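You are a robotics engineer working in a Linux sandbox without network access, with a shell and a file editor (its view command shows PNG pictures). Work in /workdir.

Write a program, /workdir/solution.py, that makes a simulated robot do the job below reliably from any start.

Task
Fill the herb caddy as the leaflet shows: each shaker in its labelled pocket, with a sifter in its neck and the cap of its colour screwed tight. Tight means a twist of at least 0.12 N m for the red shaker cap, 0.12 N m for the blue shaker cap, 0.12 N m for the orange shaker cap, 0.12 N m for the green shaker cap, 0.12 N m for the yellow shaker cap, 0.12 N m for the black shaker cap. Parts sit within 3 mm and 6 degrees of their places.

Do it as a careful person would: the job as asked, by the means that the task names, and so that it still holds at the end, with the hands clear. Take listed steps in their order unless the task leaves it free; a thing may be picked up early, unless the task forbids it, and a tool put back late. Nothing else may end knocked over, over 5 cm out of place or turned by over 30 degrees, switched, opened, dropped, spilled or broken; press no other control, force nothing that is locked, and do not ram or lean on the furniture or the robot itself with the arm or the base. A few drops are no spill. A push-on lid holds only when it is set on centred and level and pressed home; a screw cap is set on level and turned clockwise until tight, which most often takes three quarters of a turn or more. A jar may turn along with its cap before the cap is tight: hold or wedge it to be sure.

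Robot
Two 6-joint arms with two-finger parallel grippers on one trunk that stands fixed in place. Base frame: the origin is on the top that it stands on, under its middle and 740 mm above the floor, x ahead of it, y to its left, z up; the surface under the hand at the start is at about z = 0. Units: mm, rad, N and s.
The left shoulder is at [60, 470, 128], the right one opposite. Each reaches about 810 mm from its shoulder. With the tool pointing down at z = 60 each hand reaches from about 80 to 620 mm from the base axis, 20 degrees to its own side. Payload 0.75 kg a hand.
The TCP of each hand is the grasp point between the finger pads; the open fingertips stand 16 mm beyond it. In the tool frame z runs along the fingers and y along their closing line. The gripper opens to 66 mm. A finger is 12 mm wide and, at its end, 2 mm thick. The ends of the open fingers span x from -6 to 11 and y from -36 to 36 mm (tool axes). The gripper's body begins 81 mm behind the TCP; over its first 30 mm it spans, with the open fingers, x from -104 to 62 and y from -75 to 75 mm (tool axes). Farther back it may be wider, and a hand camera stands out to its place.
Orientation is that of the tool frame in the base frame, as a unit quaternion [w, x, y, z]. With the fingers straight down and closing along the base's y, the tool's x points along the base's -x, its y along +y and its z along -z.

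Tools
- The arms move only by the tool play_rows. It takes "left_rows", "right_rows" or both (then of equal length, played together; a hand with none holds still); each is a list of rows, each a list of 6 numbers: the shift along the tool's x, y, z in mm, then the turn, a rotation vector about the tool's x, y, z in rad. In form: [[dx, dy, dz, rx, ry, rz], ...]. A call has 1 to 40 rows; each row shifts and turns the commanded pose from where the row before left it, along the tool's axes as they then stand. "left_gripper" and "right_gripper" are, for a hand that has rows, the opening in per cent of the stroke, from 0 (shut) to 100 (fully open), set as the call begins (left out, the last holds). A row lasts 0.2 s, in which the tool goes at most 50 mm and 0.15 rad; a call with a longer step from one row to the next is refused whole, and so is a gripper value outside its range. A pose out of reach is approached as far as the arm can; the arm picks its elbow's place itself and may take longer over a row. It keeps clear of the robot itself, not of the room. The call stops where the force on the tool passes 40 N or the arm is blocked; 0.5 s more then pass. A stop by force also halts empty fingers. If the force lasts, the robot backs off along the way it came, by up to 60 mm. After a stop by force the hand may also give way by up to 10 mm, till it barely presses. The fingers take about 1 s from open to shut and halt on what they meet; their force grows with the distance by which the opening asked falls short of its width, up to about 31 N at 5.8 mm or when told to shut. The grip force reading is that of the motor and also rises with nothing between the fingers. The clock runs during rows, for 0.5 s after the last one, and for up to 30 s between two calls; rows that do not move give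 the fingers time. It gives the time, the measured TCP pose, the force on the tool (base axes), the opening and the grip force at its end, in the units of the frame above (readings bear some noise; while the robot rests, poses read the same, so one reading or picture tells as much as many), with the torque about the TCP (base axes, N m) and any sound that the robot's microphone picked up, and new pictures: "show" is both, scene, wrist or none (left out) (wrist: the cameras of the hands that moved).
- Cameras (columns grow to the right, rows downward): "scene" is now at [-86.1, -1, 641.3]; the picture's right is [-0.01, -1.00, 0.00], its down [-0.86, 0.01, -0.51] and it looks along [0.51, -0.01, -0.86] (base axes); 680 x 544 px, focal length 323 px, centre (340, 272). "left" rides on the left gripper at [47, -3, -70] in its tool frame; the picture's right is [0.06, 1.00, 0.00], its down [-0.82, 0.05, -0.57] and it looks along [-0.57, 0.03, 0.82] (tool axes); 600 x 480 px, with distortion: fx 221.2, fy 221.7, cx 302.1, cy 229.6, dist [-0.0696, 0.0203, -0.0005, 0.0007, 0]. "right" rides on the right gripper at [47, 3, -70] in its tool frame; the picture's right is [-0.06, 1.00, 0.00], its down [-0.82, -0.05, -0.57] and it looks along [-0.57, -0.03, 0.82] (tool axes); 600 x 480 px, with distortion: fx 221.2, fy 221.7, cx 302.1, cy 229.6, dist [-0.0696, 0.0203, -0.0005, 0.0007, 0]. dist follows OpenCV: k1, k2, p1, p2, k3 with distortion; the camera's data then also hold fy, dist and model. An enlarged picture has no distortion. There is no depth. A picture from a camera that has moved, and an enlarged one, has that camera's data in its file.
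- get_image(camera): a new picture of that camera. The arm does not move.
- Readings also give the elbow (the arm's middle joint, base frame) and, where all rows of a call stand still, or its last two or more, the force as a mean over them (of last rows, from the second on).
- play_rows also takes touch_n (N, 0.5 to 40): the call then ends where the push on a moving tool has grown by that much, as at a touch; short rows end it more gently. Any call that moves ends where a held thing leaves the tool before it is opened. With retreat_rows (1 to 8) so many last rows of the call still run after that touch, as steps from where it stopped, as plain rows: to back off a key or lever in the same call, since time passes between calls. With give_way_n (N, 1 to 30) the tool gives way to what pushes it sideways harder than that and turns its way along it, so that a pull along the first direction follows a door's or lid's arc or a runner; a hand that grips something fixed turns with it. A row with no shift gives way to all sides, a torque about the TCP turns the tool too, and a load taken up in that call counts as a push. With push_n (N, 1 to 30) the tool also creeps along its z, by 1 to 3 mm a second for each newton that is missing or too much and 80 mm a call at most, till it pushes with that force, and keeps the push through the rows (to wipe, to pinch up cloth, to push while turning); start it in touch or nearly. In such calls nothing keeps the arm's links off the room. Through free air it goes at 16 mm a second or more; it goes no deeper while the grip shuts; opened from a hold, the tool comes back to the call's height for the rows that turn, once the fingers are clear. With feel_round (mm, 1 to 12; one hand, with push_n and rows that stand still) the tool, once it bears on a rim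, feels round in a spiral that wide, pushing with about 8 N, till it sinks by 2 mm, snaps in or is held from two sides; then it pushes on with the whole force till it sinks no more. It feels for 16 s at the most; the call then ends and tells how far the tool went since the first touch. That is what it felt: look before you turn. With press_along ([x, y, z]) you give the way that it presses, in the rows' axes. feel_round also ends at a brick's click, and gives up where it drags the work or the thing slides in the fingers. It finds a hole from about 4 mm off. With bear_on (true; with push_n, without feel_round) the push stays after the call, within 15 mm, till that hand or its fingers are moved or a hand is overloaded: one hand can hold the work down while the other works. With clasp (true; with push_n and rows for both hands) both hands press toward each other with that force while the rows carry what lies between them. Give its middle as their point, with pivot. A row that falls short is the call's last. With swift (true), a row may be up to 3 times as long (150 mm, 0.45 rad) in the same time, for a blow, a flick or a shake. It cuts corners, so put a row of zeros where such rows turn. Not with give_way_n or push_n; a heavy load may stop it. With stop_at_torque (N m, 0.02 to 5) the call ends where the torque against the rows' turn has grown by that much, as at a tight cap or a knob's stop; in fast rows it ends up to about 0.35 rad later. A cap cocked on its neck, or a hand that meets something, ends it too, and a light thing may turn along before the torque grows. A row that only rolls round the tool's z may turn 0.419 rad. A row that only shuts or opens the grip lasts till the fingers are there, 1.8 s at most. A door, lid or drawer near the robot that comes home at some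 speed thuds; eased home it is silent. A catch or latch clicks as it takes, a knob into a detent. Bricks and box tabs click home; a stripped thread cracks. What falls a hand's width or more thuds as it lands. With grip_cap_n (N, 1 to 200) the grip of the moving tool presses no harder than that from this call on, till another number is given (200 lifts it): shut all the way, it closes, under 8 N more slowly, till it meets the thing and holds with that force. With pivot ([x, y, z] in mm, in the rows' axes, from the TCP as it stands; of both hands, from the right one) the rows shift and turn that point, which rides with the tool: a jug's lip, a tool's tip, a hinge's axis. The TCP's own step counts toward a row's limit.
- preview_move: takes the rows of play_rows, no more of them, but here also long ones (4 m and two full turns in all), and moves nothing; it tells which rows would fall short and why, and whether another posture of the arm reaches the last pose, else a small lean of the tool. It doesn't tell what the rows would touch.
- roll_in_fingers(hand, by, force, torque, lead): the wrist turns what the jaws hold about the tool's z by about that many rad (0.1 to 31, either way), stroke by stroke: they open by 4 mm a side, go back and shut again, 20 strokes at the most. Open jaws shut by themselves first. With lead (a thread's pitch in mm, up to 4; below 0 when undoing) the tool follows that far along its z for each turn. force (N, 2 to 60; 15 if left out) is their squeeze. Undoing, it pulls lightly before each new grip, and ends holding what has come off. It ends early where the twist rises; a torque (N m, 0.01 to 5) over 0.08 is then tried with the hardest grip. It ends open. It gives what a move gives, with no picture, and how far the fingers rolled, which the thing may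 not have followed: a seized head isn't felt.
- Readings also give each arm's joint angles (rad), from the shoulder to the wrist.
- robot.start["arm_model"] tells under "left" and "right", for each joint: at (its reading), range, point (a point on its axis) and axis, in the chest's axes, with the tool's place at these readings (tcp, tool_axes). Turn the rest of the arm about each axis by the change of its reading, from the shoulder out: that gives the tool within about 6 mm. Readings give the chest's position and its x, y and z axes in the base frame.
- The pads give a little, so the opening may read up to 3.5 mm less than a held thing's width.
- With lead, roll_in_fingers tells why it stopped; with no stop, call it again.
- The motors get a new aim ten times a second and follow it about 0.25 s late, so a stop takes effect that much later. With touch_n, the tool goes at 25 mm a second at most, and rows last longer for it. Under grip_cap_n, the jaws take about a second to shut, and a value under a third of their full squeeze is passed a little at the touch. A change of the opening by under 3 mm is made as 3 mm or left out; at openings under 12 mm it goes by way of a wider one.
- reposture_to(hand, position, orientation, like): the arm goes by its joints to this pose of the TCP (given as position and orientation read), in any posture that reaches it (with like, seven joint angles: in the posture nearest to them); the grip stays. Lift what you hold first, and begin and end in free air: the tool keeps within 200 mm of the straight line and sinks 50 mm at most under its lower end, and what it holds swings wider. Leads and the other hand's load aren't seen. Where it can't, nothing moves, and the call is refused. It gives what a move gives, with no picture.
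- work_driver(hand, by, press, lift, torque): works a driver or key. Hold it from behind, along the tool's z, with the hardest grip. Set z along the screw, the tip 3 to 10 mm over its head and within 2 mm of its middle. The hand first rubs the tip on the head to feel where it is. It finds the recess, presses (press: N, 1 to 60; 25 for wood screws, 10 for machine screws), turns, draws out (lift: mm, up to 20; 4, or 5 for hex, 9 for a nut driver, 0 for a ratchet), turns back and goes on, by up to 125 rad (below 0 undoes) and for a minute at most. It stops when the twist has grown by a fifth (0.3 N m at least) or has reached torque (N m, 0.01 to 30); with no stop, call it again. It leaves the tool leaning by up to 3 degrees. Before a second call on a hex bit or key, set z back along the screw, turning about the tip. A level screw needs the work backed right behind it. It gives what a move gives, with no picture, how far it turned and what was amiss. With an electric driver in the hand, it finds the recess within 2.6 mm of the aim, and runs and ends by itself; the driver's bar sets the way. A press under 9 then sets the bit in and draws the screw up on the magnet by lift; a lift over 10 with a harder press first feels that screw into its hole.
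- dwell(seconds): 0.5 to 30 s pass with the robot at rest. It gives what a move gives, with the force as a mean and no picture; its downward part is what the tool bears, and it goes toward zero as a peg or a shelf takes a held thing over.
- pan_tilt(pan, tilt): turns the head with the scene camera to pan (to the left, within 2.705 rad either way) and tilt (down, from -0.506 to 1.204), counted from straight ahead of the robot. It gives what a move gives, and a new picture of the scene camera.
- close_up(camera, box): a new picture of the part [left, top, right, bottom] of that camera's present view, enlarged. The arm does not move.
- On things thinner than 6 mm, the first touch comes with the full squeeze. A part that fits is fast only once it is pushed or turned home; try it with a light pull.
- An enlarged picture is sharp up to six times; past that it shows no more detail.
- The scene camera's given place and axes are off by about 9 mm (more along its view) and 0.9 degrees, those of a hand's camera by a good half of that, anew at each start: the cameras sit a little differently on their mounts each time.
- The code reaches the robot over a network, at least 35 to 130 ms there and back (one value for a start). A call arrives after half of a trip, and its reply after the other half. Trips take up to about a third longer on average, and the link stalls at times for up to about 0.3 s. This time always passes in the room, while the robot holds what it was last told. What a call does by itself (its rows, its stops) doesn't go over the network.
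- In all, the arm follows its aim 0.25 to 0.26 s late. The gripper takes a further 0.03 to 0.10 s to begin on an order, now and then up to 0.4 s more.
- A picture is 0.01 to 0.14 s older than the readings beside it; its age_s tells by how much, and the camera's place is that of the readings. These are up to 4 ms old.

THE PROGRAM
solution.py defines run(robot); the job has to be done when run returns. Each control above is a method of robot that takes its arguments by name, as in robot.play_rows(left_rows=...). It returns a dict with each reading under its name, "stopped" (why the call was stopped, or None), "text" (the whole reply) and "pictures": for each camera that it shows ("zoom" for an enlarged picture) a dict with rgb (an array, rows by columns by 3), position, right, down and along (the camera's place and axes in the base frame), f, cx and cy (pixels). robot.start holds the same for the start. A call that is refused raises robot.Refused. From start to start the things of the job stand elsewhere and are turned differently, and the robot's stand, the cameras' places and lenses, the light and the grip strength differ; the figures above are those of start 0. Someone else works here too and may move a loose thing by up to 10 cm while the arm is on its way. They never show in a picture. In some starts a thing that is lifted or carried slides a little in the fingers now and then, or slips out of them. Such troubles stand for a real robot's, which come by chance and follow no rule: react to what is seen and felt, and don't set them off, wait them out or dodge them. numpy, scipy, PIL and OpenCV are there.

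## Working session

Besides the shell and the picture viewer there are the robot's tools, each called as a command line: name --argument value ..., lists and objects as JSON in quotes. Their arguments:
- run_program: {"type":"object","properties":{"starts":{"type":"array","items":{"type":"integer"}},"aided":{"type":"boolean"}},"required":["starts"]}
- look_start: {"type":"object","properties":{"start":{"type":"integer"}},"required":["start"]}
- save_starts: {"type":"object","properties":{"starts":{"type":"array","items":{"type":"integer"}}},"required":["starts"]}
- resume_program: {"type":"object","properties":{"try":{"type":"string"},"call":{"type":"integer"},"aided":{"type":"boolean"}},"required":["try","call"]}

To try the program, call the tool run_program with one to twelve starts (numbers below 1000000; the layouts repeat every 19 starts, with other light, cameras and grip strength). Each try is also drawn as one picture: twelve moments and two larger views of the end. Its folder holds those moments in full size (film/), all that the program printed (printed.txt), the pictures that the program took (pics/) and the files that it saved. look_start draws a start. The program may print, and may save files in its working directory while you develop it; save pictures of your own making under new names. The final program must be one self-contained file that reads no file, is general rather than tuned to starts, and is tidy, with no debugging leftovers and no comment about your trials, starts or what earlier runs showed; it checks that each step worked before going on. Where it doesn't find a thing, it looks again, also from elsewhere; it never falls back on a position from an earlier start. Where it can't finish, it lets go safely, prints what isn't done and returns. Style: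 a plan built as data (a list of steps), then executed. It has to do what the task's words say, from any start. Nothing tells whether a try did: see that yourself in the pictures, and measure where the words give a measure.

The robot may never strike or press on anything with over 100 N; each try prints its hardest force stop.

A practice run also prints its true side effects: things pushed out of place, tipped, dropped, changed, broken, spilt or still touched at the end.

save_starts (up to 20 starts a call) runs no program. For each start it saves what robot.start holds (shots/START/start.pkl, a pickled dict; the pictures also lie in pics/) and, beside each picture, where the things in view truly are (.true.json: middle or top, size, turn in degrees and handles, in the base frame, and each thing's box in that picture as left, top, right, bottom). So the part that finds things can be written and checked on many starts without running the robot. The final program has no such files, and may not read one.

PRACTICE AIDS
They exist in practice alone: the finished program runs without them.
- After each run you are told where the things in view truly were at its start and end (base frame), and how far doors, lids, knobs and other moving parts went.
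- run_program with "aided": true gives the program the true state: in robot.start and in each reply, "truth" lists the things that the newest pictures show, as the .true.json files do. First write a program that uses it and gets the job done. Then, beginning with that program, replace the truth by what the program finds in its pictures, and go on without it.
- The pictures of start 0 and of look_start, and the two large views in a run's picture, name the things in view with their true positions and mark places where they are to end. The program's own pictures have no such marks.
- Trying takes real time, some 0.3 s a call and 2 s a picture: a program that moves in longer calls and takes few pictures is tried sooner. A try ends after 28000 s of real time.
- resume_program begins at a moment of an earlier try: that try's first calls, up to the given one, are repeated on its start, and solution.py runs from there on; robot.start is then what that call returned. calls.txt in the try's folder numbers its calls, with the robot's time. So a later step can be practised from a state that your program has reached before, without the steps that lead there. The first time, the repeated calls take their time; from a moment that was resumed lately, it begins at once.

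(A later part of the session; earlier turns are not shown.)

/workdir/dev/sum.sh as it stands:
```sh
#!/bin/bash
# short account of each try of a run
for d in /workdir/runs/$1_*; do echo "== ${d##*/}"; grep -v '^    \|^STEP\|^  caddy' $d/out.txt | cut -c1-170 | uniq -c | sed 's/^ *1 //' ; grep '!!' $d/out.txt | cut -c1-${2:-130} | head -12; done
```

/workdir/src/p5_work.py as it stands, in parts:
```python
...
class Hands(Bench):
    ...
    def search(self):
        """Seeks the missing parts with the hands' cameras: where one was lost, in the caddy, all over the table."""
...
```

run_program --starts '[145,146,147,148,149,150,151,152,153,156,157,158]' --aided true

```text
start 145: the program ran to its end; ended at 1403 s after 900 calls; force stops 0; side effects: none; picture: runs/052_start145/film.png
truly, at the start (base frame, mm): bamboo herb caddy middle [335.0, -14.0, 17.0], turned 28.0 degrees; garlic shaker middle [444.0, 342.0, 41.0], turned -95.0 degrees; white sifter middle [298.0, 342.0, 11.0], turned -90.0 degrees; oregano shaker middle [444.0, 270.0, 41.0], turned -86.0 degrees; white sifter middle [298.0, 270.0, 11.0], turned -90.0 degrees; salt shaker middle [444.0, 198.0, 41.0], turned -82.0 degrees; white sifter middle [298.0, 198.0, 11.0], turned -90.0 degrees; chilli shaker middle [449.0, -229.0, 41.0], turned -96.0 degrees; white sifter middle [303.0, -226.0, 11.0], turned -91.0 degrees; pepper shaker middle [447.0, -301.0, 41.0], turned -87.0 degrees; white sifter middle [273.0, -276.0, 11.0], turned 179.0 degrees; seasoning shaker middle [446.0, -373.0, 41.0], turned -83.0 degrees; white sifter middle [164.0, -288.0, 7.0], turned 176.0 degrees; red shaker cap middle [371.0, 342.0, 15.0], turned -90.0 degrees; blue shaker cap middle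 [371.0, 270.0, 15.0], turned -90.0 degrees; orange shaker cap middle [371.0, 198.0, 15.0], turned -90.0 degrees
truly, at the end (base frame, mm): bamboo herb caddy middle [317.0, -45.0, 17.0], turned 30.0 degrees; garlic shaker middle [267.0, -110.0, 49.0], turned 27.0 degrees; white sifter middle [267.0, -110.0, 87.0], turned -76.0 degrees; oregano shaker middle [227.0, -39.0, 49.0], turned -152.0 degrees; white sifter middle [333.0, -73.0, 87.0], turned 40.0 degrees; salt shaker middle [399.0, -35.0, 49.0], turned -64.0 degrees; chilli shaker middle [292.0, -1.0, 49.0], turned -155.0 degrees; pepper shaker middle [332.0, -73.0, 49.0], turned 118.0 degrees; white sifter middle [226.0, -39.0, 87.0], turned -3.0 degrees; seasoning shaker middle [359.0, 36.0, 49.0], turned 28.0 degrees; white sifter middle [399.0, -35.0, 87.0], turned -167.0 degrees; red shaker cap middle [292.0, -1.0, 86.0], turned -144.0 degrees; blue shaker cap middle [399.0, -35.0, 86.0], turned 167.0 degrees; orange shaker cap middle [359.0, 36.0, 86.0], turned -120.0 degrees; green shaker cap middle [227.0, -39.0, 86.0], turned -84.0 degrees; yellow shaker cap middle [267.0, -110.0, 86.0], turned -86.0 degrees

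start 146: the program ran to its end; ended at 1373 s after 872 calls; force stops 0; side effects: none; picture: runs/052_start146/film.png
truly, at the start (base frame, mm): bamboo herb caddy middle [355.0, 20.0, 17.0], turned -95.0 degrees; garlic shaker middle [395.0, 395.0, 41.0], turned -97.0 degrees; white sifter middle [249.0, 401.0, 11.0], turned -92.0 degrees; oregano shaker middle [392.0, 324.0, 41.0], turned -88.0 degrees; white sifter middle [246.0, 329.0, 11.0], turned -92.0 degrees; salt shaker middle [389.0, 252.0, 41.0], turned -84.0 degrees; white sifter middle [243.0, 257.0, 11.0], turned -92.0 degrees; chilli shaker middle [394.0, -178.0, 41.0], turned -95.0 degrees; white sifter middle [248.0, -178.0, 11.0], turned -90.0 degrees; pepper shaker middle [394.0, -250.0, 41.0], turned -86.0 degrees; white sifter middle [219.0, -333.0, 11.0], turned 59.0 degrees; seasoning shaker middle [394.0, -322.0, 41.0], turned -82.0 degrees; white sifter middle [139.0, -258.0, 7.0], turned -145.0 degrees; red shaker cap middle [322.0, 398.0, 15.0], turned -92.0 degrees; blue shaker cap middle [319.0, 326.0, 15.0], turned -92.0 degrees; orange shaker cap middle [316.0, 254.0, 15.0], turned -92.0 degrees
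truly, at the end (base frame, mm): bamboo herb caddy middle [348.0, 33.0, 17.0], turned -95.0 degrees; garlic shaker middle [322.0, 111.0, 49.0], turned -7.0 degrees; oregano shaker middle [404.0, 104.0, 49.0], turned 83.0 degrees; salt shaker middle [309.0, -40.0, 49.0], turned -98.0 degrees; chilli shaker middle [397.0, 29.0, 49.0], turned -97.0 degrees; pepper shaker middle [316.0, 36.0, 49.0], turned -8.0 degrees; seasoning shaker middle [390.0, -48.0, 49.0], turned 173.0 degrees; red shaker cap middle [397.0, 29.0, 86.0], turned -119.0 degrees; blue shaker cap middle [309.0, -40.0, 86.0], turned -142.0 degrees; orange shaker cap middle [390.0, -48.0, 86.0], turned 172.0 degrees; green shaker cap middle [404.0, 104.0, 86.0], turned 33.0 degrees; yellow shaker cap middle [322.0, 111.0, 86.0], turned -21.0 degrees; black shaker cap middle [316.0, 36.0, 86.0], turned -74.0 degrees; first steel tray middle [318.0, 326.0, 6.0], turned -92.0 degrees; letter r block middle [294.0, 555.0, 13.0], turned -176.0 degrees; second steel tray middle [320.0, -250.0, 6.0], turned -90.0 degrees

start 147: the program ran to its end; ended at 1493 s after 897 calls; force stops 0; side effects: none; picture: runs/052_start147/film.png
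truly, at the start (base frame, mm): bamboo herb caddy middle [292.0, 27.0, 17.0], turned -66.0 degrees; garlic shaker middle [394.0, 392.0, 41.0], turned -95.0 degrees; white sifter middle [248.0, 392.0, 11.0], turned -90.0 degrees; oregano shaker middle [394.0, 320.0, 41.0], turned -86.0 degrees; white sifter middle [248.0, 320.0, 11.0], turned -90.0 degrees; salt shaker middle [394.0, 248.0, 41.0], turned -82.0 degrees; white sifter middle [248.0, 248.0, 11.0], turned -90.0 degrees; chilli shaker middle [394.0, -178.0, 41.0], turned -95.0 degrees; white sifter middle [248.0, -178.0, 11.0], turned -90.0 degrees; pepper shaker middle [394.0, -250.0, 41.0], turned -86.0 degrees; white sifter middle [170.0, -339.0, 7.0], turned 5.0 degrees; seasoning shaker middle [394.0, -322.0, 41.0], turned -82.0 degrees; white sifter middle [256.0, -342.0, 11.0], turned 165.0 degrees; red shaker cap middle [321.0, 392.0, 15.0], turned -90.0 degrees; blue shaker cap middle [321.0, 320.0, 15.0], turned -90.0 degrees; orange shaker cap middle [321.0, 248.0, 15.0], turned -90.0 degrees
truly, at the end (base frame, mm): bamboo herb caddy middle [292.0, 27.0, 17.0], turned -66.0 degrees; garlic shaker middle [232.0, 83.0, 49.0], turned -68.0 degrees; oregano shaker middle [306.0, 116.0, 49.0], turned -67.0 degrees; salt shaker middle [294.0, -56.0, 49.0], turned 22.0 degrees; chilli shaker middle [338.0, 48.0, 49.0], turned -69.0 degrees; pepper shaker middle [263.0, 13.0, 49.0], turned 23.0 degrees; seasoning shaker middle [370.0, -22.0, 49.0], turned -158.0 degrees; red shaker cap middle [338.0, 48.0, 86.0], turned -160.0 degrees; blue shaker cap middle [294.0, -56.0, 86.0], turned 168.0 degrees; orange shaker cap middle [370.0, -22.0, 86.0], turned 108.0 degrees; green shaker cap middle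 [306.0, 116.0, 86.0], turned -62.0 degrees; yellow shaker cap middle [232.0, 83.0, 86.0], turned -83.0 degrees; black shaker cap middle [263.0, 13.0, 86.0], turned -86.0 degrees; first steel tray middle [320.0, 320.0, 6.0], turned -90.0 degrees; letter r block middle [294.0, 555.0, 13.0], turned -176.0 degrees; second steel tray middle [320.0, -250.0, 6.0], turned -90.0 degrees

start 148: the program ran to its end; ended at 1410 s after 856 calls; force stops 0; side effects: none; picture: runs/052_start148/film.png
truly, at the start (base frame, mm): bamboo herb caddy middle [375.0, 2.0, 17.0], turned -90.0 degrees; garlic shaker middle [429.0, 354.0, 41.0], turned -91.0 degrees; white sifter middle [283.0, 344.0, 11.0], turned -86.0 degrees; oregano shaker middle [433.0, 282.0, 41.0], turned -82.0 degrees; white sifter middle [288.0, 272.0, 11.0], turned -86.0 degrees; salt shaker middle [438.0, 210.0, 41.0], turned -78.0 degrees; white sifter middle [292.0, 201.0, 11.0], turned -86.0 degrees; chilli shaker middle [455.0, -230.0, 41.0], turned -94.0 degrees; white sifter middle [309.0, -232.0, 11.0], turned -89.0 degrees; pepper shaker middle [455.0, -302.0, 41.0], turned -85.0 degrees; white sifter middle [157.0, -315.0, 7.0], turned 150.0 degrees; seasoning shaker middle [456.0, -374.0, 41.0], turned -81.0 degrees; white sifter middle [285.0, -403.0, 11.0], turned -117.0 degrees; red shaker cap middle [356.0, 349.0, 15.0], turned -86.0 degrees; blue shaker cap middle [360.0, 277.0, 15.0], turned -86.0 degrees; orange shaker cap middle [365.0, 205.0, 15.0], turned -86.0 degrees
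truly, at the end (base frame, mm): bamboo herb caddy middle [353.0, -29.0, 17.0], turned -91.0 degrees; garlic shaker middle [322.0, 47.0, 49.0], turned 87.0 degrees; oregano shaker middle [404.0, 46.0, 49.0], turned 87.0 degrees; salt shaker middle [320.0, -104.0, 49.0], turned -4.0 degrees; chilli shaker middle [403.0, -30.0, 49.0], turned -91.0 degrees; pepper shaker middle [321.0, -29.0, 49.0], turned -93.0 degrees; seasoning shaker middle [402.0, -105.0, 49.0], turned 177.0 degrees; red shaker cap middle [403.0, -30.0, 86.0], turned -161.0 degrees; blue shaker cap middle [320.0, -104.0, 86.0], turned -165.0 degrees; orange shaker cap middle [402.0, -105.0, 86.0], turned -174.0 degrees; green shaker cap middle [404.0, 46.0, 86.0], turned -48.0 degrees; yellow shaker cap middle [322.0, 47.0, 86.0], turned -44.0 degrees; black shaker cap middle [321.0, -29.0, 86.0], turned -100.0 degrees; letter r block middle [344.0, 505.0, 13.0], turned -176.0 degrees; first steel tray middle [360.0, 277.0, 6.0], turned -86.0 degrees; letter p block middle [282.0, 533.0, 13.0], turned -98.0 degrees

start 149: the program ran to its end; ended at 1347 s after 891 calls; force stops 0; side effects: none; picture: runs/052_start149/film.png
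truly, at the start (base frame, mm): bamboo herb caddy middle [385.0, 29.0, 17.0], turned -101.0 degrees; garlic shaker middle [452.0, 396.0, 41.0], turned -98.0 degrees; white sifter middle [306.0, 403.0, 11.0], turned -93.0 degrees; oregano shaker middle [448.0, 324.0, 41.0], turned -89.0 degrees; white sifter middle [302.0, 331.0, 11.0], turned -93.0 degrees; salt shaker middle [445.0, 252.0, 41.0], turned -85.0 degrees; white sifter middle [299.0, 259.0, 11.0], turned -93.0 degrees; chilli shaker middle [453.0, -169.0, 41.0], turned -95.0 degrees; white sifter middle [307.0, -169.0, 11.0], turned -90.0 degrees; pepper shaker middle [453.0, -241.0, 41.0], turned -86.0 degrees; white sifter middle [199.0, -240.0, 7.0], turned -3.0 degrees; seasoning shaker middle [453.0, -313.0, 41.0], turned -82.0 degrees; white sifter middle [93.0, -243.0, 7.0], turned 10.0 degrees; red shaker cap middle [379.0, 400.0, 15.0], turned -93.0 degrees; blue shaker cap middle [375.0, 328.0, 15.0], turned -93.0 degrees; orange shaker cap middle [372.0, 256.0, 15.0], turned -93.0 degrees
truly, at the end (base frame, mm): bamboo herb caddy middle [362.0, 54.0, 17.0], turned -100.0 degrees; garlic shaker middle [344.0, 134.0, 49.0], turned 79.0 degrees; oregano shaker middle [425.0, 119.0, 49.0], turned 78.0 degrees; salt shaker middle [317.0, -16.0, 49.0], turned 168.0 degrees; chilli shaker middle [411.0, 45.0, 49.0], turned -102.0 degrees; pepper shaker middle [331.0, 60.0, 49.0], turned 168.0 degrees; seasoning shaker middle [399.0, -29.0, 49.0], turned 168.0 degrees; red shaker cap middle [411.0, 45.0, 86.0], turned -122.0 degrees; blue shaker cap middle [317.0, -16.0, 86.0], turned -178.0 degrees; orange shaker cap middle [399.0, -29.0, 86.0], turned -154.0 degrees; green shaker cap middle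 [425.0, 119.0, 86.0], turned 36.0 degrees; yellow shaker cap middle [344.0, 134.0, 86.0], turned -49.0 degrees; black shaker cap middle [331.0, 60.0, 86.0], turned -86.0 degrees; first steel tray middle [374.0, 328.0, 6.0], turned -93.0 degrees; letter r block middle [344.0, 555.0, 13.0], turned -176.0 degrees; letter p block middle [282.0, 583.0, 13.0], turned -98.0 degrees

start 150: the program ran to its end; ended at 1405 s after 887 calls; force stops 0; side effects: none; picture: runs/052_start150/film.png
truly, at the start (base frame, mm): bamboo herb caddy middle [373.0, -39.0, 17.0], turned -88.0 degrees; garlic shaker middle [424.0, 329.0, 41.0], turned -89.0 degrees; white sifter middle [279.0, 315.0, 11.0], turned -84.0 degrees; oregano shaker middle [431.0, 258.0, 41.0], turned -80.0 degrees; white sifter middle [286.0, 243.0, 11.0], turned -84.0 degrees; salt shaker middle [438.0, 186.0, 41.0], turned -76.0 degrees; white sifter middle [293.0, 172.0, 11.0], turned -84.0 degrees; chilli shaker middle [444.0, -228.0, 41.0], turned -95.0 degrees; white sifter middle [298.0, -228.0, 11.0], turned -90.0 degrees; pepper shaker middle [444.0, -300.0, 41.0], turned -86.0 degrees; white sifter middle [221.0, -300.0, 7.0], turned -123.0 degrees; seasoning shaker middle [444.0, -372.0, 41.0], turned -82.0 degrees; white sifter middle [93.0, -280.0, 7.0], turned -75.0 degrees; red shaker cap middle [351.0, 322.0, 15.0], turned -84.0 degrees; blue shaker cap middle [358.0, 250.0, 15.0], turned -84.0 degrees; orange shaker cap middle [366.0, 179.0, 15.0], turned -84.0 degrees
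truly, at the end (base frame, mm): bamboo herb caddy middle [346.0, -37.0, 17.0], turned -89.0 degrees; garlic shaker middle [313.0, 39.0, 49.0], turned 88.0 degrees; oregano shaker middle [394.0, 39.0, 49.0], turned 90.0 degrees; salt shaker middle [315.0, -113.0, 49.0], turned -1.0 degrees; chilli shaker middle [396.0, -36.0, 49.0], turned -92.0 degrees; pepper shaker middle [314.0, -37.0, 49.0], turned -92.0 degrees; seasoning shaker middle [397.0, -112.0, 49.0], turned 180.0 degrees; red shaker cap middle [396.0, -36.0, 86.0], turned -84.0 degrees; blue shaker cap middle [315.0, -113.0, 86.0], turned -162.0 degrees; orange shaker cap middle [397.0, -112.0, 86.0], turned -136.0 degrees; green shaker cap middle [394.0, 39.0, 86.0], turned -11.0 degrees; yellow shaker cap middle [313.0, 39.0, 86.0], turned -54.0 degrees; black shaker cap middle [314.0, -37.0, 86.0], turned -95.0 degrees; letter r block middle [344.0, 505.0, 13.0], turned -176.0 degrees; second steel tray middle [370.0, -300.0, 6.0], turned -90.0 degrees; letter p block middle [282.0, 533.0, 13.0], turned -98.0 degrees

start 151: the program ran to its end; ended at 1309 s after 818 calls; force stops 0; side effects: none; picture: runs/052_start151/film.png
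truly, at the start (base frame, mm): bamboo herb caddy middle [291.0, 53.0, 17.0], turned -177.0 degrees; garlic shaker middle [400.0, 363.0, 41.0], turned -95.0 degrees; white sifter middle [254.0, 362.0, 11.0], turned -90.0 degrees; oregano shaker middle [400.0, 291.0, 41.0], turned -86.0 degrees; white sifter middle [254.0, 290.0, 11.0], turned -90.0 degrees; salt shaker middle [400.0, 219.0, 41.0], turned -82.0 degrees; white sifter middle [254.0, 218.0, 11.0], turned -90.0 degrees; chilli shaker middle [394.0, -178.0, 41.0], turned -95.0 degrees; white sifter middle [248.0, -178.0, 11.0], turned -90.0 degrees; pepper shaker middle [394.0, -250.0, 41.0], turned -86.0 degrees; white sifter middle [155.0, -257.0, 7.0], turned -126.0 degrees; seasoning shaker middle [394.0, -322.0, 41.0], turned -82.0 degrees; white sifter middle [217.0, -308.0, 11.0], turned 16.0 degrees; red shaker cap middle [327.0, 362.0, 15.0], turned -90.0 degrees; blue shaker cap middle [327.0, 290.0, 15.0], turned -90.0 degrees; orange shaker cap middle [327.0, 218.0, 15.0], turned -90.0 degrees
truly, at the end (base frame, mm): bamboo herb caddy middle [286.0, 61.0, 17.0], turned -178.0 degrees; garlic shaker middle [361.0, 96.0, 49.0], turned 0.0 degrees; oregano shaker middle [363.0, 14.0, 49.0], turned 1.0 degrees; salt shaker middle [209.0, 90.0, 49.0], turned -90.0 degrees; chilli shaker middle [288.0, 11.0, 49.0], turned -179.0 degrees; pepper shaker middle [285.0, 93.0, 49.0], turned 91.0 degrees; seasoning shaker middle [212.0, 8.0, 49.0], turned 1.0 degrees; red shaker cap middle [288.0, 11.0, 86.0], turned -93.0 degrees; blue shaker cap middle [209.0, 90.0, 86.0], turned 173.0 degrees; orange shaker cap middle [212.0, 8.0, 86.0], turned -128.0 degrees; green shaker cap middle [363.0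, 14.0, 86.0], turned -36.0 degrees; yellow shaker cap middle [361.0, 96.0, 86.0], turned -40.0 degrees; black shaker cap middle [285.0, 93.0, 86.0], turned -43.0 degrees; first steel tray middle [326.0, 290.0, 6.0], turned -90.0 degrees; letter r block middle [294.0, 555.0, 13.0], turned -176.0 degrees; second steel tray middle [320.0, -250.0, 6.0], turned -90.0 degrees

start 152: the program ran to its end; ended at 1317 s after 789 calls; force stops 0; side effects: none; picture: runs/052_start152/film.png
truly, at the start (base frame, mm): bamboo herb caddy middle [306.0, 25.0, 17.0], turned 20.0 degrees; garlic shaker middle [407.0, 371.0, 41.0], turned -95.0 degrees; white sifter middle [261.0, 371.0, 11.0], turned -90.0 degrees; oregano shaker middle [407.0, 299.0, 41.0], turned -86.0 degrees; white sifter middle [261.0, 299.0, 11.0], turned -90.0 degrees; salt shaker middle [407.0, 227.0, 41.0], turned -82.0 degrees; white sifter middle [261.0, 227.0, 11.0], turned -90.0 degrees; chilli shaker middle [394.0, -178.0, 41.0], turned -95.0 degrees; white sifter middle [248.0, -178.0, 11.0], turned -90.0 degrees; pepper shaker middle [394.0, -250.0, 41.0], turned -86.0 degrees; white sifter middle [172.0, -294.0, 7.0], turned 154.0 degrees; seasoning shaker middle [394.0, -322.0, 41.0], turned -82.0 degrees; white sifter middle [248.0, -322.0, 11.0], turned -90.0 degrees; red shaker cap middle [334.0, 371.0, 15.0], turned -90.0 degrees; blue shaker cap middle [334.0, 299.0, 15.0], turned -90.0 degrees; orange shaker cap middle [334.0, 227.0, 15.0], turned -90.0 degrees
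truly, at the end (base frame, mm): bamboo herb caddy middle [306.0, 26.0, 17.0], turned 19.0 degrees; garlic shaker middle [244.0, -29.0, 49.0], turned -163.0 degrees; oregano shaker middle [218.0, 48.0, 49.0], turned -163.0 degrees; salt shaker middle [389.0, 20.0, 49.0], turned -72.0 degrees; chilli shaker middle [290.0, 73.0, 49.0], turned 18.0 degrees; pepper shaker middle [317.0, -5.0, 49.0], turned -75.0 degrees; white sifter middle [317.0, -5.0, 87.0], turned 94.0 degrees; seasoning shaker middle [361.0, 98.0, 49.0], turned -73.0 degrees; white sifter middle [244.0, -30.0, 87.0], turned 88.0 degrees; red shaker cap middle [290.0, 73.0, 86.0], turned 163.0 degrees; blue shaker cap middle [389.0, 20.0, 86.0], turned -175.0 degrees; orange shaker cap middle [361.0, 98.0, 86.0], turned -137.0 degrees; green shaker cap middle [218.0, 48.0, 86.0], turned -65.0 degrees; yellow shaker cap middle [244.0, -29.0, 86.0], turned -80.0 degrees; black shaker cap middle [317.0, -5.0, 86.0], turned -102.0 degrees; first steel tray middle [333.0, 299.0, 6.0], turned -90.0 degrees

start 153: the program ran to its end; ended at 1462 s after 892 calls; force stops 0; side effects: none; picture: runs/052_start153/film.png
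truly, at the start (base frame, mm): bamboo herb caddy middle [362.0, 15.0, 17.0], turned -90.0 degrees; garlic shaker middle [400.0, 389.0, 41.0], turned -94.0 degrees; white sifter middle [254.0, 387.0, 11.0], turned -89.0 degrees; oregano shaker middle [400.0, 317.0, 41.0], turned -85.0 degrees; white sifter middle [254.0, 315.0, 11.0], turned -89.0 degrees; salt shaker middle [401.0, 245.0, 41.0], turned -81.0 degrees; white sifter middle [255.0, 243.0, 11.0], turned -89.0 degrees; chilli shaker middle [394.0, -178.0, 41.0], turned -95.0 degrees; white sifter middle [248.0, -178.0, 11.0], turned -90.0 degrees; pepper shaker middle [394.0, -250.0, 41.0], turned -86.0 degrees; white sifter middle [263.0, -292.0, 11.0], turned -21.0 degrees; seasoning shaker middle [394.0, -322.0, 41.0], turned -82.0 degrees; white sifter middle [172.0, -279.0, 7.0], turned -27.0 degrees; red shaker cap middle [327.0, 388.0, 15.0], turned -89.0 degrees; blue shaker cap middle [327.0, 316.0, 15.0], turned -89.0 degrees; orange shaker cap middle [328.0, 244.0, 15.0], turned -89.0 degrees
truly, at the end (base frame, mm): bamboo herb caddy middle [339.0, 33.0, 17.0], turned -89.0 degrees; garlic shaker middle [306.0, 108.0, 49.0], turned -1.0 degrees; oregano shaker middle [388.0, 110.0, 49.0], turned 88.0 degrees; salt shaker middle [308.0, -43.0, 49.0], turned -89.0 degrees; chilli shaker middle [389.0, 35.0, 49.0], turned -90.0 degrees; pepper shaker middle [307.0, 33.0, 49.0], turned 1.0 degrees; seasoning shaker middle [390.0, -42.0, 49.0], turned 178.0 degrees; red shaker cap middle [389.0, 35.0, 86.0], turned -159.0 degrees; blue shaker cap middle [308.0, -43.0, 86.0], turned 163.0 degrees; orange shaker cap middle [390.0, -42.0, 86.0], turned 43.0 degrees; green shaker cap middle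 [388.0, 110.0, 86.0], turned -29.0 degrees; yellow shaker cap middle [306.0, 108.0, 86.0], turned -51.0 degrees; black shaker cap middle [307.0, 33.0, 86.0], turned 2.0 degrees; first steel tray middle [326.0, 316.0, 6.0], turned -89.0 degrees; letter r block middle [294.0, 555.0, 13.0], turned -176.0 degrees; second steel tray middle [320.0, -250.0, 6.0], turned -90.0 degrees

start 156: the program ran to its end; ended at 1439 s after 883 calls; force stops 0; side effects: none; picture: runs/052_start156/film.png
truly, at the start (base frame, mm): bamboo herb caddy middle [327.0, 12.0, 17.0], turned -93.0 degrees; garlic shaker middle [380.0, 395.0, 41.0], turned -89.0 degrees; white sifter middle [234.0, 379.0, 11.0], turned -84.0 degrees; oregano shaker middle [388.0, 323.0, 41.0], turned -80.0 degrees; white sifter middle [242.0, 307.0, 11.0], turned -84.0 degrees; salt shaker middle [396.0, 252.0, 41.0], turned -76.0 degrees; white sifter middle [250.0, 235.0, 11.0], turned -84.0 degrees; chilli shaker middle [402.0, -183.0, 41.0], turned -95.0 degrees; white sifter middle [256.0, -183.0, 11.0], turned -90.0 degrees; pepper shaker middle [401.0, -255.0, 41.0], turned -86.0 degrees; white sifter middle [243.0, -354.0, 11.0], turned 24.0 degrees; seasoning shaker middle [401.0, -327.0, 41.0], turned -82.0 degrees; white sifter middle [89.0, -263.0, 7.0], turned 50.0 degrees; red shaker cap middle [307.0, 387.0, 15.0], turned -84.0 degrees; blue shaker cap middle [315.0, 315.0, 15.0], turned -84.0 degrees; orange shaker cap middle [323.0, 244.0, 15.0], turned -84.0 degrees
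truly, at the end (base frame, mm): bamboo herb caddy middle [327.0, 12.0, 17.0], turned -93.0 degrees; garlic shaker middle [298.0, 89.0, 49.0], turned -4.0 degrees; oregano shaker middle [381.0, 85.0, 49.0], turned 85.0 degrees; salt shaker middle [291.0, -63.0, 49.0], turned -5.0 degrees; chilli shaker middle [377.0, 9.0, 49.0], turned -94.0 degrees; pepper shaker middle [295.0, 13.0, 49.0], turned -95.0 degrees; seasoning shaker middle [374.0, -66.0, 49.0], turned 175.0 degrees; red shaker cap middle [377.0, 9.0, 86.0], turned -87.0 degrees; blue shaker cap middle [291.0, -63.0, 86.0], turned -131.0 degrees; orange shaker cap middle [374.0, -66.0, 86.0], turned -133.0 degrees; green shaker cap middle [381.0, 85.0, 86.0], turned -108.0 degrees; yellow shaker cap middle [298.0, 89.0, 86.0], turned -1.0 degrees; black shaker cap middle [295.0, 13.0, 86.0], turned -95.0 degrees; first steel tray middle [314.0, 315.0, 6.0], turned -84.0 degrees; letter r block middle [294.0, 555.0, 13.0], turned -176.0 degrees; second steel tray middle [327.0, -256.0, 6.0], turned -90.0 degrees

start 157: the program ran to its end; ended at 1340 s after 820 calls; force stops 0; side effects: none; picture: runs/052_start157/film.png
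truly, at the start (base frame, mm): bamboo herb caddy middle [301.0, 33.0, 17.0], turned -64.0 degrees; garlic shaker middle [394.0, 394.0, 41.0], turned -94.0 degrees; white sifter middle [248.0, 391.0, 11.0], turned -89.0 degrees; oregano shaker middle [396.0, 322.0, 41.0], turned -85.0 degrees; white sifter middle [250.0, 319.0, 11.0], turned -89.0 degrees; salt shaker middle [397.0, 250.0, 41.0], turned -81.0 degrees; white sifter middle [251.0, 247.0, 11.0], turned -89.0 degrees; chilli shaker middle [394.0, -178.0, 41.0], turned -95.0 degrees; white sifter middle [248.0, -178.0, 11.0], turned -90.0 degrees; pepper shaker middle [394.0, -250.0, 41.0], turned -86.0 degrees; white sifter middle [180.0, -339.0, 9.0], turned -90.0 degrees; seasoning shaker middle [394.0, -322.0, 41.0], turned -82.0 degrees; white sifter middle [254.0, -285.0, 11.0], turned 100.0 degrees; red shaker cap middle [321.0, 392.0, 15.0], turned -89.0 degrees; blue shaker cap middle [323.0, 320.0, 15.0], turned -89.0 degrees; orange shaker cap middle [324.0, 248.0, 15.0], turned -89.0 degrees
truly, at the end (base frame, mm): bamboo herb caddy middle [286.0, 20.0, 17.0], turned -63.0 degrees; garlic shaker middle [224.0, 73.0, 49.0], turned -65.0 degrees; oregano shaker middle [296.0, 110.0, 49.0], turned -66.0 degrees; salt shaker middle [292.0, -63.0, 49.0], turned 23.0 degrees; chilli shaker middle [331.0, 42.0, 49.0], turned -65.0 degrees; pepper shaker middle [257.0, 5.0, 49.0], turned -65.0 degrees; seasoning shaker middle [365.0, -25.0, 49.0], turned -154.0 degrees; red shaker cap middle [331.0, 42.0, 86.0], turned -89.0 degrees; blue shaker cap middle [292.0, -63.0, 86.0], turned -9.0 degrees; orange shaker cap middle [365.0, -25.0, 86.0], turned 107.0 degrees; green shaker cap middle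 [296.0, 110.0, 86.0], turned -64.0 degrees; yellow shaker cap middle [224.0, 73.0, 86.0], turned -73.0 degrees; black shaker cap middle [257.0, 5.0, 86.0], turned -88.0 degrees; first steel tray middle [322.0, 320.0, 6.0], turned -89.0 degrees; letter r block middle [294.0, 555.0, 13.0], turned -176.0 degrees; second steel tray middle [321.0, -251.0, 6.0], turned -90.0 degrees

start 158: the program ran to its end; ended at 1435 s after 878 calls; force stops 0; side effects: none; picture: runs/052_start158/film.png
truly, at the start (base frame, mm): bamboo herb caddy middle [352.0, -29.0, 17.0], turned 178.0 degrees; garlic shaker middle [431.0, 326.0, 41.0], turned -92.0 degrees; white sifter middle [285.0, 317.0, 11.0], turned -87.0 degrees; oregano shaker middle [435.0, 254.0, 41.0], turned -83.0 degrees; white sifter middle [289.0, 245.0, 11.0], turned -87.0 degrees; salt shaker middle [439.0, 182.0, 41.0], turned -79.0 degrees; white sifter middle [294.0, 173.0, 11.0], turned -87.0 degrees; chilli shaker middle [449.0, -226.0, 41.0], turned -93.0 degrees; white sifter middle [303.0, -232.0, 11.0], turned -88.0 degrees; pepper shaker middle [452.0, -298.0, 41.0], turned -84.0 degrees; white sifter middle [306.0, -303.0, 11.0], turned -88.0 degrees; seasoning shaker middle [454.0, -370.0, 41.0], turned -80.0 degrees; white sifter middle [288.0, -362.0, 11.0], turned 40.0 degrees; red shaker cap middle [358.0, 321.0, 15.0], turned -87.0 degrees; blue shaker cap middle [362.0, 249.0, 15.0], turned -87.0 degrees; orange shaker cap middle [367.0, 178.0, 15.0], turned -87.0 degrees
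truly, at the end (base frame, mm): bamboo herb caddy middle [333.0, -61.0, 17.0], turned 178.0 degrees; garlic shaker middle [410.0, -32.0, 49.0], turned 177.0 degrees; white sifter middle [411.0, -31.0, 87.0], turned 164.0 degrees; oregano shaker middle [407.0, -114.0, 49.0], turned 85.0 degrees; white sifter middle [334.0, -29.0, 87.0], turned 163.0 degrees; salt shaker middle [258.0, -27.0, 49.0], turned 87.0 degrees; chilli shaker middle [332.0, -111.0, 49.0], turned 176.0 degrees; pepper shaker middle [334.0, -29.0, 49.0], turned 176.0 degrees; seasoning shaker middle [255.0, -108.0, 49.0], turned -1.0 degrees; red shaker cap middle [332.0, -111.0, 86.0], turned 176.0 degrees; blue shaker cap middle [258.0, -27.0, 86.0], turned -146.0 degrees; orange shaker cap middle [255.0, -108.0, 86.0], turned -152.0 degrees; green shaker cap middle [407.0, -114.0, 86.0], turned -97.0 degrees; yellow shaker cap middle [410.0, -32.0, 86.0], turned -94.0 degrees; black shaker cap middle [334.0, -29.0, 86.0], turned -96.0 degrees; letter r block middle [344.0, 505.0, 13.0], turned -176.0 degrees
```

```bash
cd /workdir; dev/sum.sh 052; ls runs/052_start145 | grep -v "^fit_\|^state"; grep -c TIGHT runs/052_*/out.txt
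```

```text
== 052_start145
stand the blue shaker in its pocket: the part has slipped from the fingers
stand the yellow shaker in its pocket: the shaker does not sit well in the fingers
DONE call 900 t 1403.1 real 2530
    !! 198 stopped in row 11 (right hand): the held thing left the tool; the commanded pose is now the measured one [('heard', 'th
== 052_start146
DONE call 872 t 1373.1 real 2511
== 052_start147
stand the red shaker in its pocket: the part has gone from under the hand
stand the yellow shaker in its pocket: the shaker does not sit well in the fingers
DONE call 897 t 1493.2 real 2748
== 052_start148
DONE call 856 t 1409.5 real 2565
== 052_start149
DONE call 891 t 1346.8 real 2472
== 052_start150
DONE call 887 t 1404.8 real 2618
== 052_start151
DONE call 818 t 1309.2 real 2489
== 052_start152
stand the orange shaker in its pocket: the part is not where it was
DONE call 789 t 1317.2 real 2493
== 052_start153
DONE call 892 t 1462.3 real 2611
== 052_start156
stand the blue shaker in its pocket: the shaker does not sit in its place
put a sifter in the red shaker: the part has gone from under the hand
DONE call 883 t 1438.8 real 2544
== 052_start157
DONE call 820 t 1339.8 real 2560
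== 052_start158
stand the green shaker in its pocket: the part has slipped from the fingers
stand the blue shaker in its pocket: the part is not where it was
DONE call 878 t 1434.8 real 2575
    !! 126 stopped in row 15 (left hand): the held thing left the tool; the commanded pose is now the measured one []
calls.txt
film
film.png
joints.pkl
moves.txt
out.txt
pics
printed.txt
solution.py
runs/052_start145/out.txt:6
runs/052_start146/out.txt:6
runs/052_start147/out.txt:6
runs/052_start148/out.txt:6
runs/052_start149/out.txt:6
runs/052_start150/out.txt:6
runs/052_start151/out.txt:6
runs/052_start152/out.txt:6
runs/052_start153/out.txt:6
runs/052_start156/out.txt:6
runs/052_start157/out.txt:6
runs/052_start158/out.txt:6
```

```bash
cd /workdir && cat > dev/chk.py <<'E'
import sys,numpy as np
P=[(-76,-34),(-76,48),(76,-34),(0,48),(0,-34),(76,48)]  # garlic oregano salt chilli pepper seasoning
R=[]
for l in sys.stdin:
    v=[float(x) for x in l.replace(',',' ').split()]
    if not v: continue
    n,c,J=int(v[0]),v[1:4],np.array(v[4:]).reshape(6,3); a=np.radians(c[2]); M=np.array([[np.cos(a),-np.sin(a)],[np.sin(a),np.cos(a)]])
    d=(J[:,:2]-c[:2])@M-P; y=(J[:,2]-c[2]+45)%90-45; R.append(d)
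    print(n,'off',np.hypot(*d.T).round(1),'turn',y)
R=np.array(R); print(R.mean(0).round(1),R.std(0).round(1))
E
python3 dev/chk.py <<'E'
145 317 -45 30 267 -110 27 227 -39 -152 399 -35 -64 292 -1 -155 332 -73 118 359 36 28
146 348 33 -95 322 111 -7 404 104 83 309 -40 -98 397 29 -97 316 36 -8 390 -48 173
147 292 27 -66 232 83 -68 306 116 -67 294 -56 22 338 48 -69 263 13 23 370 -22 -158
148 353 -29 -91 322 47 87 404 46 87 320 -104 -4 403 -30 -91 321 -29 -93 402 -105 177
149 362 54 -100 344 134 79 425 119 78 317 -16 168 411 45 -102 331 60 168 399 -29 168
150 346 -37 -89 313 39 88 394 39 90 315 -113 -1 396 -36 -92 314 -37 -92 397 -112 180
151 286 61 -178 361 96 0 363 14 1 209 90 -90 288 11 -179 285 93 91 212 8 1
152 306 26 19 244 -29 -163 218 48 -163 389 20 -72 290 73 18 317 -5 -75 361 98 -73
153 339 33 -89 306 108 -1 388 110 88 308 -43 -89 389 35 -90 307 33 1 390 -42 178
156 327 12 -93 298 89 -4 381 85 85 291 -63 -5 377 9 -94 295 13 -95 374 -66 175
157 286 20 -63 224 73 -65 296 110 -66 292 -63 23 331 42 -65 257 5 -65 365 -25 -154
158 333 -61 178 410 -32 177 407 -114 85 258 -27 87 332 -111 176 334 -29 176 255 -108 -1
E
```

```text
145 off [2.7 2.4 1.7 2.6 2.5 1.4] turn [-3. -2. -4. -5. -2. -2.]
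146 off [1.4 1.6 1.5 1.2 1.9 1.4] turn [-2. -2. -3. -2. -3. -2.]
147 off [2.  1.1 2.2 2.6 2.1 3.4] turn [-2. -1. -2. -3. -1. -2.]
148 off [1.8 1.7 2.4 2.  2.1 2.5] turn [-2. -2. -3.  0. -2. -2.]
149 off [2.4 2.9 2.  1.9 2.5 2.9] turn [-1. -2. -2. -2. -2. -2.]
150 off [2.4 1.6 1.8 2.  2.1 1.7] turn [-3. -1. -2. -3. -3. -1.]
151 off [1.6 1.8 2.3 2.1 2.  2.4] turn [-2. -1. -2. -1. -1. -1.]
152 off [2.2 1.5 1.4 1.7 1.1 2.2] turn [-2. -2. -1. -1. -4. -2.]
153 off [2.4 2.3 1.8 2.3 2.1 1.7] turn [-2. -3.  0. -1.  0. -3.]
156 off [1.2 2.1 2.1 2.1 2.1 3.1] turn [-1. -2. -2. -1. -2. -2.]
157 off [2.9 1.8 1.8 2.2 1.4 2. ] turn [-2. -3. -4. -2. -2. -1.]
158 off [2.3 2.4 2.6 2.1 2.  1.7] turn [-1. -3. -1. -2. -2.  1.]
[[ 0.2  2.1]
 [ 0.4  1.9]
 [ 0.2  1.9]
 [-0.1  2. ]
 [-0.   1.9]
 [-0.   2.1]] [[0.4 0.5]
 [0.4 0.5]
 [0.5 0.4]
 [0.5 0.4]
 [0.6 0.3]
 [0.6 0.7]]
```

```bash
cd /workdir && cat > dev/tw.py <<'E'
import sys,glob,re,numpy as np
rows=[]
for d in sorted(glob.glob('runs/%s_*'%sys.argv[1])):
    M={int(l.split()[0]):l for l in open(d+'/moves.txt') if l.split()[0].isdigit()}
    tot={}
    for l in open(d+'/out.txt'):
        if l.startswith('STEP'): name=l.split()[4]; free=[]; turned=0
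        m=re.match(r"    twist \('(\w+)', '(.*)'\) #(\d+)-(\d+)",l)
        if m:
            seq=[(float(re.search(r'Mz (\S+)',M[n])[1]),float(re.search(r'q7 (\S+)',M[n])[1]),'stop_at' in M[n]) for n in range(int(m[3]),int(m[4])+1) if n in M and ' play ' in M[n]]
            if m[1]=='loose': free+=[s[0] for s in seq if s[2]]
            else:
                k=int(np.argmax([s[0] for s in seq])); rows.append(seq[k][0]-np.mean(free or [0]))
                print(d[-3:],name.ljust(6),'free',free,'end',[s[0] for s in seq[max(k-7,1):k+2]],'net %.2f'%rows[-1])
print(np.sort(rows).round(2))
E
python3 dev/tw.py 052 | tail -45
```

```text
150 blue   free [0.01, 0.0] end [-0.02, 0.08, 0.13, 0.18, 0.24, 0.22, 0.26, 0.22] net 0.26
150 black  free [0.06, 0.03] end [0.02, 0.07, 0.14, 0.17, -0.1, 0.09, 0.23, 0.41, -0.04] net 0.36
150 yellow free [0.05, 0.03] end [0.04, 0.04, 0.06, -0.01, 0.04, 0.11, 0.32, 0.45, -0.02] net 0.41
151 orange free [0.03, 0.08] end [0.17, 0.21, 0.23, 0.25, 0.24, 0.24, 0.26, 0.28, 0.04] net 0.23
151 red    free [0.05, 0.1] end [0.05, 0.16, 0.18, 0.14, 0.19, 0.17, 0.22, 0.31, -0.03] net 0.23
151 green  free [0.05, 0.05] end [0.2, 0.17, 0.22, 0.21, 0.24, 0.23, 0.23, 0.28, 0.01] net 0.23
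151 blue   free [0.08, 0.01] end [0.02, 0.09, 0.21, 0.25, 0.24, 0.24, 0.25, 0.31, 0.0] net 0.27
151 black  free [0.04, 0.07] end [0.04, 0.08, 0.07, 0.19, 0.19, 0.22, 0.22, 0.27, 0.25] net 0.22
151 yellow free [0.08, 0.01] end [0.18, 0.18, 0.22, 0.19, 0.22, 0.24, 0.22, 0.27, 0.0] net 0.23
152 orange free [0.02, 0.06] end [0.24, 0.25, 0.25, 0.18, 0.26, 0.24, 0.25, 0.27, -0.06] net 0.23
152 red    free [0.0, 0.06] end [0.18, 0.22, 0.14, 0.23, 0.2, 0.25, 0.22, 0.29, 0.27] net 0.26
152 green  free [0.07, 0.05] end [0.01, 0.02, 0.04, 0.01, 0.1, 0.24, 0.25, 0.3, -0.01] net 0.24
152 blue   free [0.04, 0.05] end [0.05, 0.05, 0.07, 0.15, 0.03, 0.03, 0.15, 0.36, 0.25] net 0.32
152 black  free [0.03, 0.05] end [0.13, 0.16, 0.15, 0.17, 0.0, 0.16, 0.33, 0.59, -0.09] net 0.55
152 yellow free [0.05, 0.07] end [0.01, 0.04, 0.21, 0.19, 0.16, 0.21, 0.22, 0.25, 0.22] net 0.19
153 orange free [0.03, 0.0] end [0.13, 0.16, 0.16, 0.15, -0.03, 0.13, 0.3, 0.52, -0.02] net 0.51
153 red    free [0.06, 0.04] end [0.17, 0.16, 0.2, 0.21, 0.17, 0.21, 0.23, 0.27, 0.24] net 0.22
153 green  free [0.01, 0.06] end [0.02, 0.06, 0.1, 0.15, 0.17, 0.03, 0.19, 0.37, -0.04] net 0.34
153 blue   free [0.04, 0.06] end [0.15, 0.15, 0.23, 0.2, 0.21, 0.2, 0.19, 0.28, 0.24] net 0.23
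153 black  free [0.08, 0.05] end [0.17, 0.09, 0.24, 0.19, 0.28, 0.25, 0.21, 0.29, 0.26] net 0.22
153 yellow free [0.1, 0.05] end [0.12, 0.18, 0.2, 0.24, 0.24, 0.21, 0.29, 0.3, -0.01] net 0.22
156 orange free [0.07, 0.0] end [0.07, 0.06, 0.13, 0.14, 0.15, 0.0, 0.21, 0.37, 0.0] net 0.33
156 red    free [0.01, 0.06] end [0.2, 0.17, 0.2, 0.2, 0.24, 0.21, 0.23, 0.26, 0.03] net 0.23
156 green  free [0.06, 0.02] end [0.16, 0.17, 0.17, 0.17, 0.0, 0.06, 0.21, 0.4, 0.02] net 0.36
156 blue   free [0.05, 0.04] end [0.11, 0.16, 0.23, 0.24, 0.24, 0.24, 0.25, 0.29, 0.23] net 0.24
156 black  free [0.02, 0.02] end [0.02, 0.06, 0.17, 0.17, 0.16, -0.01, 0.22, 0.33, -0.07] net 0.31
156 yellow free [0.02, 0.01] end [-0.04, 0.07, 0.2, 0.19, 0.22, 0.23, 0.29, 0.25] net 0.27
157 orange free [0.02, 0.04] end [0.17, 0.18, 0.2, 0.2, 0.23, 0.24, 0.22, 0.27, 0.26] net 0.24
157 red    free [0.05, 0.06] end [0.2, 0.23, 0.2, 0.23, 0.24, 0.23, 0.22, 0.27, 0.02] net 0.22
157 green  free [0.07, 0.01] end [-0.01, 0.06, 0.19, 0.2, 0.24, 0.23, 0.22, 0.38, -0.02] net 0.34
157 blue   free [0.03, 0.05] end [0.22, 0.23, 0.26, 0.25, 0.26, 0.25, 0.27, 0.47, -0.04] net 0.43
157 black  free [0.1, 0.02] end [0.04, 0.22, 0.24, 0.22, 0.22, 0.24, 0.26, 0.28, 0.24] net 0.22
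157 yellow free [0.05, 0.07] end [-0.01, 0.02, 0.14, 0.18, 0.22, 0.2, 0.22, 0.27, 0.23] net 0.21
158 orange free [0.05, 0.01] end [0.0, 0.0, 0.06, 0.17, 0.26, 0.26, 0.24, 0.31, -0.01] net 0.28
158 red    free [0.05, 0.03] end [0.17, 0.2, 0.22, 0.17, 0.22, 0.26, 0.23, 0.29, 0.22] net 0.25
158 green  free [0.06, 0.03] end [0.07, 0.16, 0.13, 0.15, -0.16, 0.1, 0.27, 0.39, -0.06] net 0.35
158 blue   free [0.05, 0.04] end [-0.09, 0.02, 0.06, 0.08, 0.21, 0.24, 0.25, 0.27, 0.17] net 0.23
158 black  free [0.06, 0.04] end [0.14, 0.15, 0.21, 0.24, 0.23, 0.26, 0.24, 0.3, 0.26] net 0.25
158 yellow free [0.04, 0.07] end [-0.07, 0.0, 0.08, 0.18, 0.17, 0.19, 0.23, 0.27, 0.23] net 0.22
[0.17 0.19 0.2  0.2  0.2  0.21 0.21 0.22 0.22 0.22 0.22 0.22 0.22 0.22
 0.22 0.22 0.22 0.22 0.22 0.22 0.23 0.23 0.23 0.23 0.23 0.23 0.23 0.23
 0.23 0.24 0.24 0.24 0.24 0.24 0.25 0.25 0.25 0.25 0.25 0.26 0.26 0.26
 0.27 0.27 0.27 0.28 0.28 0.28 0.28 0.28 0.3  0.3  0.3  0.31 0.32 0.33
 0.33 0.34 0.34 0.34 0.34 0.34 0.34 0.36 0.36 0.41 0.43 0.5  0.5  0.5
 0.52 0.55]
```

```bash
cd /workdir && cat > dev/tw2.py <<'E'
import sys,glob,re,numpy as np
d=glob.glob('runs/%s_start%s'%tuple(sys.argv[1].split(':')))[0]
M={int(l.split()[0]):l for l in open(d+'/moves.txt') if l.split()[0].isdigit()}
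for l in open(d+'/out.txt'):
    if l.startswith('STEP') and 'screw' in l: print(l.strip())
    m=re.match(r"    twist \('(\w+)', '(.*)'\) #(\d+)-(\d+)",l)
    if m:
        s=[]
        for n in range(int(m[3]),int(m[4])+1):
            if n in M and ' play ' in M[n] and 'gripper\': 100' not in M[n]:
                s.append('%s%.2f:%.2f%s'%('S' if 'stop_at' in M[n] else '',float(re.search(r'q7 (\S+)',M[n])[1]),float(re.search(r'Mz (\S+)',M[n])[1]),'!' if 'stopped' in M[n] else ''))
        print('  ',m[1],' '.join(s[:-1]))
E
python3 dev/tw2.py 052:152; python3 dev/tw2.py 052:156
```

```text
STEP 16 screw the orange cap tight call 457 t 731.1 real 1071
   loose S-1.00:0.02 S-2.84:0.06 -2.84:0.03
   TIGHT 2.79:0.00 S-0.92:-0.08! -0.93:0.07 -0.94:0.16 -0.96:0.24 -0.99:0.25 -1.01:0.25 -1.03:0.18 -1.05:0.26 -1.08:0.24 -1.11:0.25 -1.13:0.27 -1.04:-0.06
STEP 17 screw the red cap tight call 511 t 824.8 real 1315
   loose S-1.02:0.00 S-2.85:0.06 -2.85:0.01
   TIGHT 2.80:0.00 S-0.81:0.01! -0.82:0.05 -0.83:0.11 -0.86:0.18 -0.89:0.18 -0.91:0.22 -0.93:0.14 -0.95:0.23 -0.98:0.20 -1.00:0.25 -1.02:0.22 -1.05:0.29 -1.07:0.27 -1.09:0.27 -1.00:0.00
STEP 18 screw the green cap tight call 569 t 927.9 real 1535
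   loose S1.00:0.07 S2.85:0.05 2.85:-0.06
   TIGHT -2.79:0.01 S0.81:0.00! 0.82:0.08 0.84:0.15 0.87:0.17 0.90:0.13 0.93:0.04 0.95:0.02 S1.00:0.01! 1.02:0.02 1.04:0.04 1.07:0.01 1.09:0.10 1.10:0.24 1.12:0.25 1.14:0.30 1.05:-0.01
STEP 19 screw the blue cap tight call 628 t 1026.2 real 1748
   loose S-1.01:0.04 S-2.85:0.05 -2.85:0.01
   TIGHT 2.80:-0.03 S-0.77:-0.07! -0.79:-0.01 -0.81:0.05 -0.83:0.05 -0.85:0.05 -0.87:0.07 -0.89:0.15 S-1.12:0.03! -1.14:0.03 -1.15:0.15 -1.16:0.36 -1.19:0.25 -1.22:0.25 -1.23:0.34 -1.15:0.01
STEP 20 screw the black cap tight call 684 t 1120.1 real 1970
   loose S1.00:0.03 S2.85:0.05 2.85:-0.04
   TIGHT -2.80:0.00 S0.80:-0.06! 0.81:0.03 0.82:0.07 0.84:0.13 0.86:0.16 0.89:0.15 0.91:0.17 S1.14:0.00! 1.14:0.16 1.14:0.33 1.15:0.59 1.10:-0.09
STEP 21 screw the yellow cap tight call 736 t 1219.1 real 2277
   loose S0.99:0.05 S2.85:0.07 2.85:0.03
   TIGHT -2.80:-0.01 S0.81:0.01! 0.82:0.04 0.84:0.21 0.86:0.19 0.88:0.16 0.91:0.21 0.93:0.22 0.95:0.25 0.98:0.22 1.00:0.24 1.03:0.21 0.93:0.00
STEP 16 screw the orange cap tight call 480 t 719.6 real 1006
   loose S0.98:0.07 S2.85:0.00 2.85:-0.02
   TIGHT -2.80:0.03 S0.68:-0.04! 0.69:0.06 0.71:0.07 0.73:0.06 0.76:0.13 0.78:0.14 0.81:0.15 S1.06:0.00! 1.06:0.21 1.06:0.37 0.99:0.00
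STEP 17 screw the red cap tight call 547 t 847.5 real 1308
   loose S-1.00:0.01 S-2.85:0.06 -2.85:0.01
   TIGHT 2.80:-0.01 S-0.74:-0.03! -0.75:0.06 -0.77:0.14 -0.79:0.18 -0.82:0.20 -0.84:0.17 -0.86:0.20 -0.89:0.20 -0.91:0.24 -0.94:0.21 -0.95:0.23 -0.98:0.26 -0.90:0.03
STEP 18 screw the green cap tight call 605 t 943.2 real 1518
   loose S-0.99:0.06 S-2.86:0.02 -2.86:0.02
   TIGHT 2.79:-0.01 S-0.75:-0.02! -0.76:0.05 -0.78:0.12 -0.80:0.16 -0.83:0.17 -0.85:0.17 -0.87:0.17 S-1.09:0.00! -1.09:0.06 -1.11:0.21 -1.11:0.40 -1.04:0.02
STEP 19 screw the blue cap tight call 684 t 1083.6 real 1755
   loose S1.00:0.05 S2.85:0.04 2.85:-0.01
   TIGHT -2.79:0.00 S0.87:-0.01! 0.89:0.03 0.90:0.11 0.93:0.16 0.94:0.23 0.97:0.24 0.99:0.24 1.01:0.24 1.04:0.25 1.06:0.29 1.09:0.23 1.11:0.24 1.02:0.03
STEP 20 screw the black cap tight call 758 t 1219.6 real 2062
   loose S1.00:0.02 S2.85:0.02 2.85:0.01
   TIGHT -2.80:0.00 S0.78:-0.07! 0.79:0.00 0.81:0.02 0.84:0.06 0.85:0.17 0.87:0.17 0.89:0.16 S1.12:-0.01! 1.12:0.22 1.12:0.33 1.05:-0.07
STEP 21 screw the yellow cap tight call 811 t 1309.0 real 2307
   loose S-0.99:0.02 S-2.85:0.01 -2.85:-0.02
   TIGHT 2.80:-0.01 S-0.85:-0.04! -0.86:0.07 -0.87:0.20 -0.89:0.19 -0.92:0.22 -0.94:0.23 -0.96:0.29 -0.99:0.25 -1.01:0.22 -1.04:0.23 -0.94:0.00
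```

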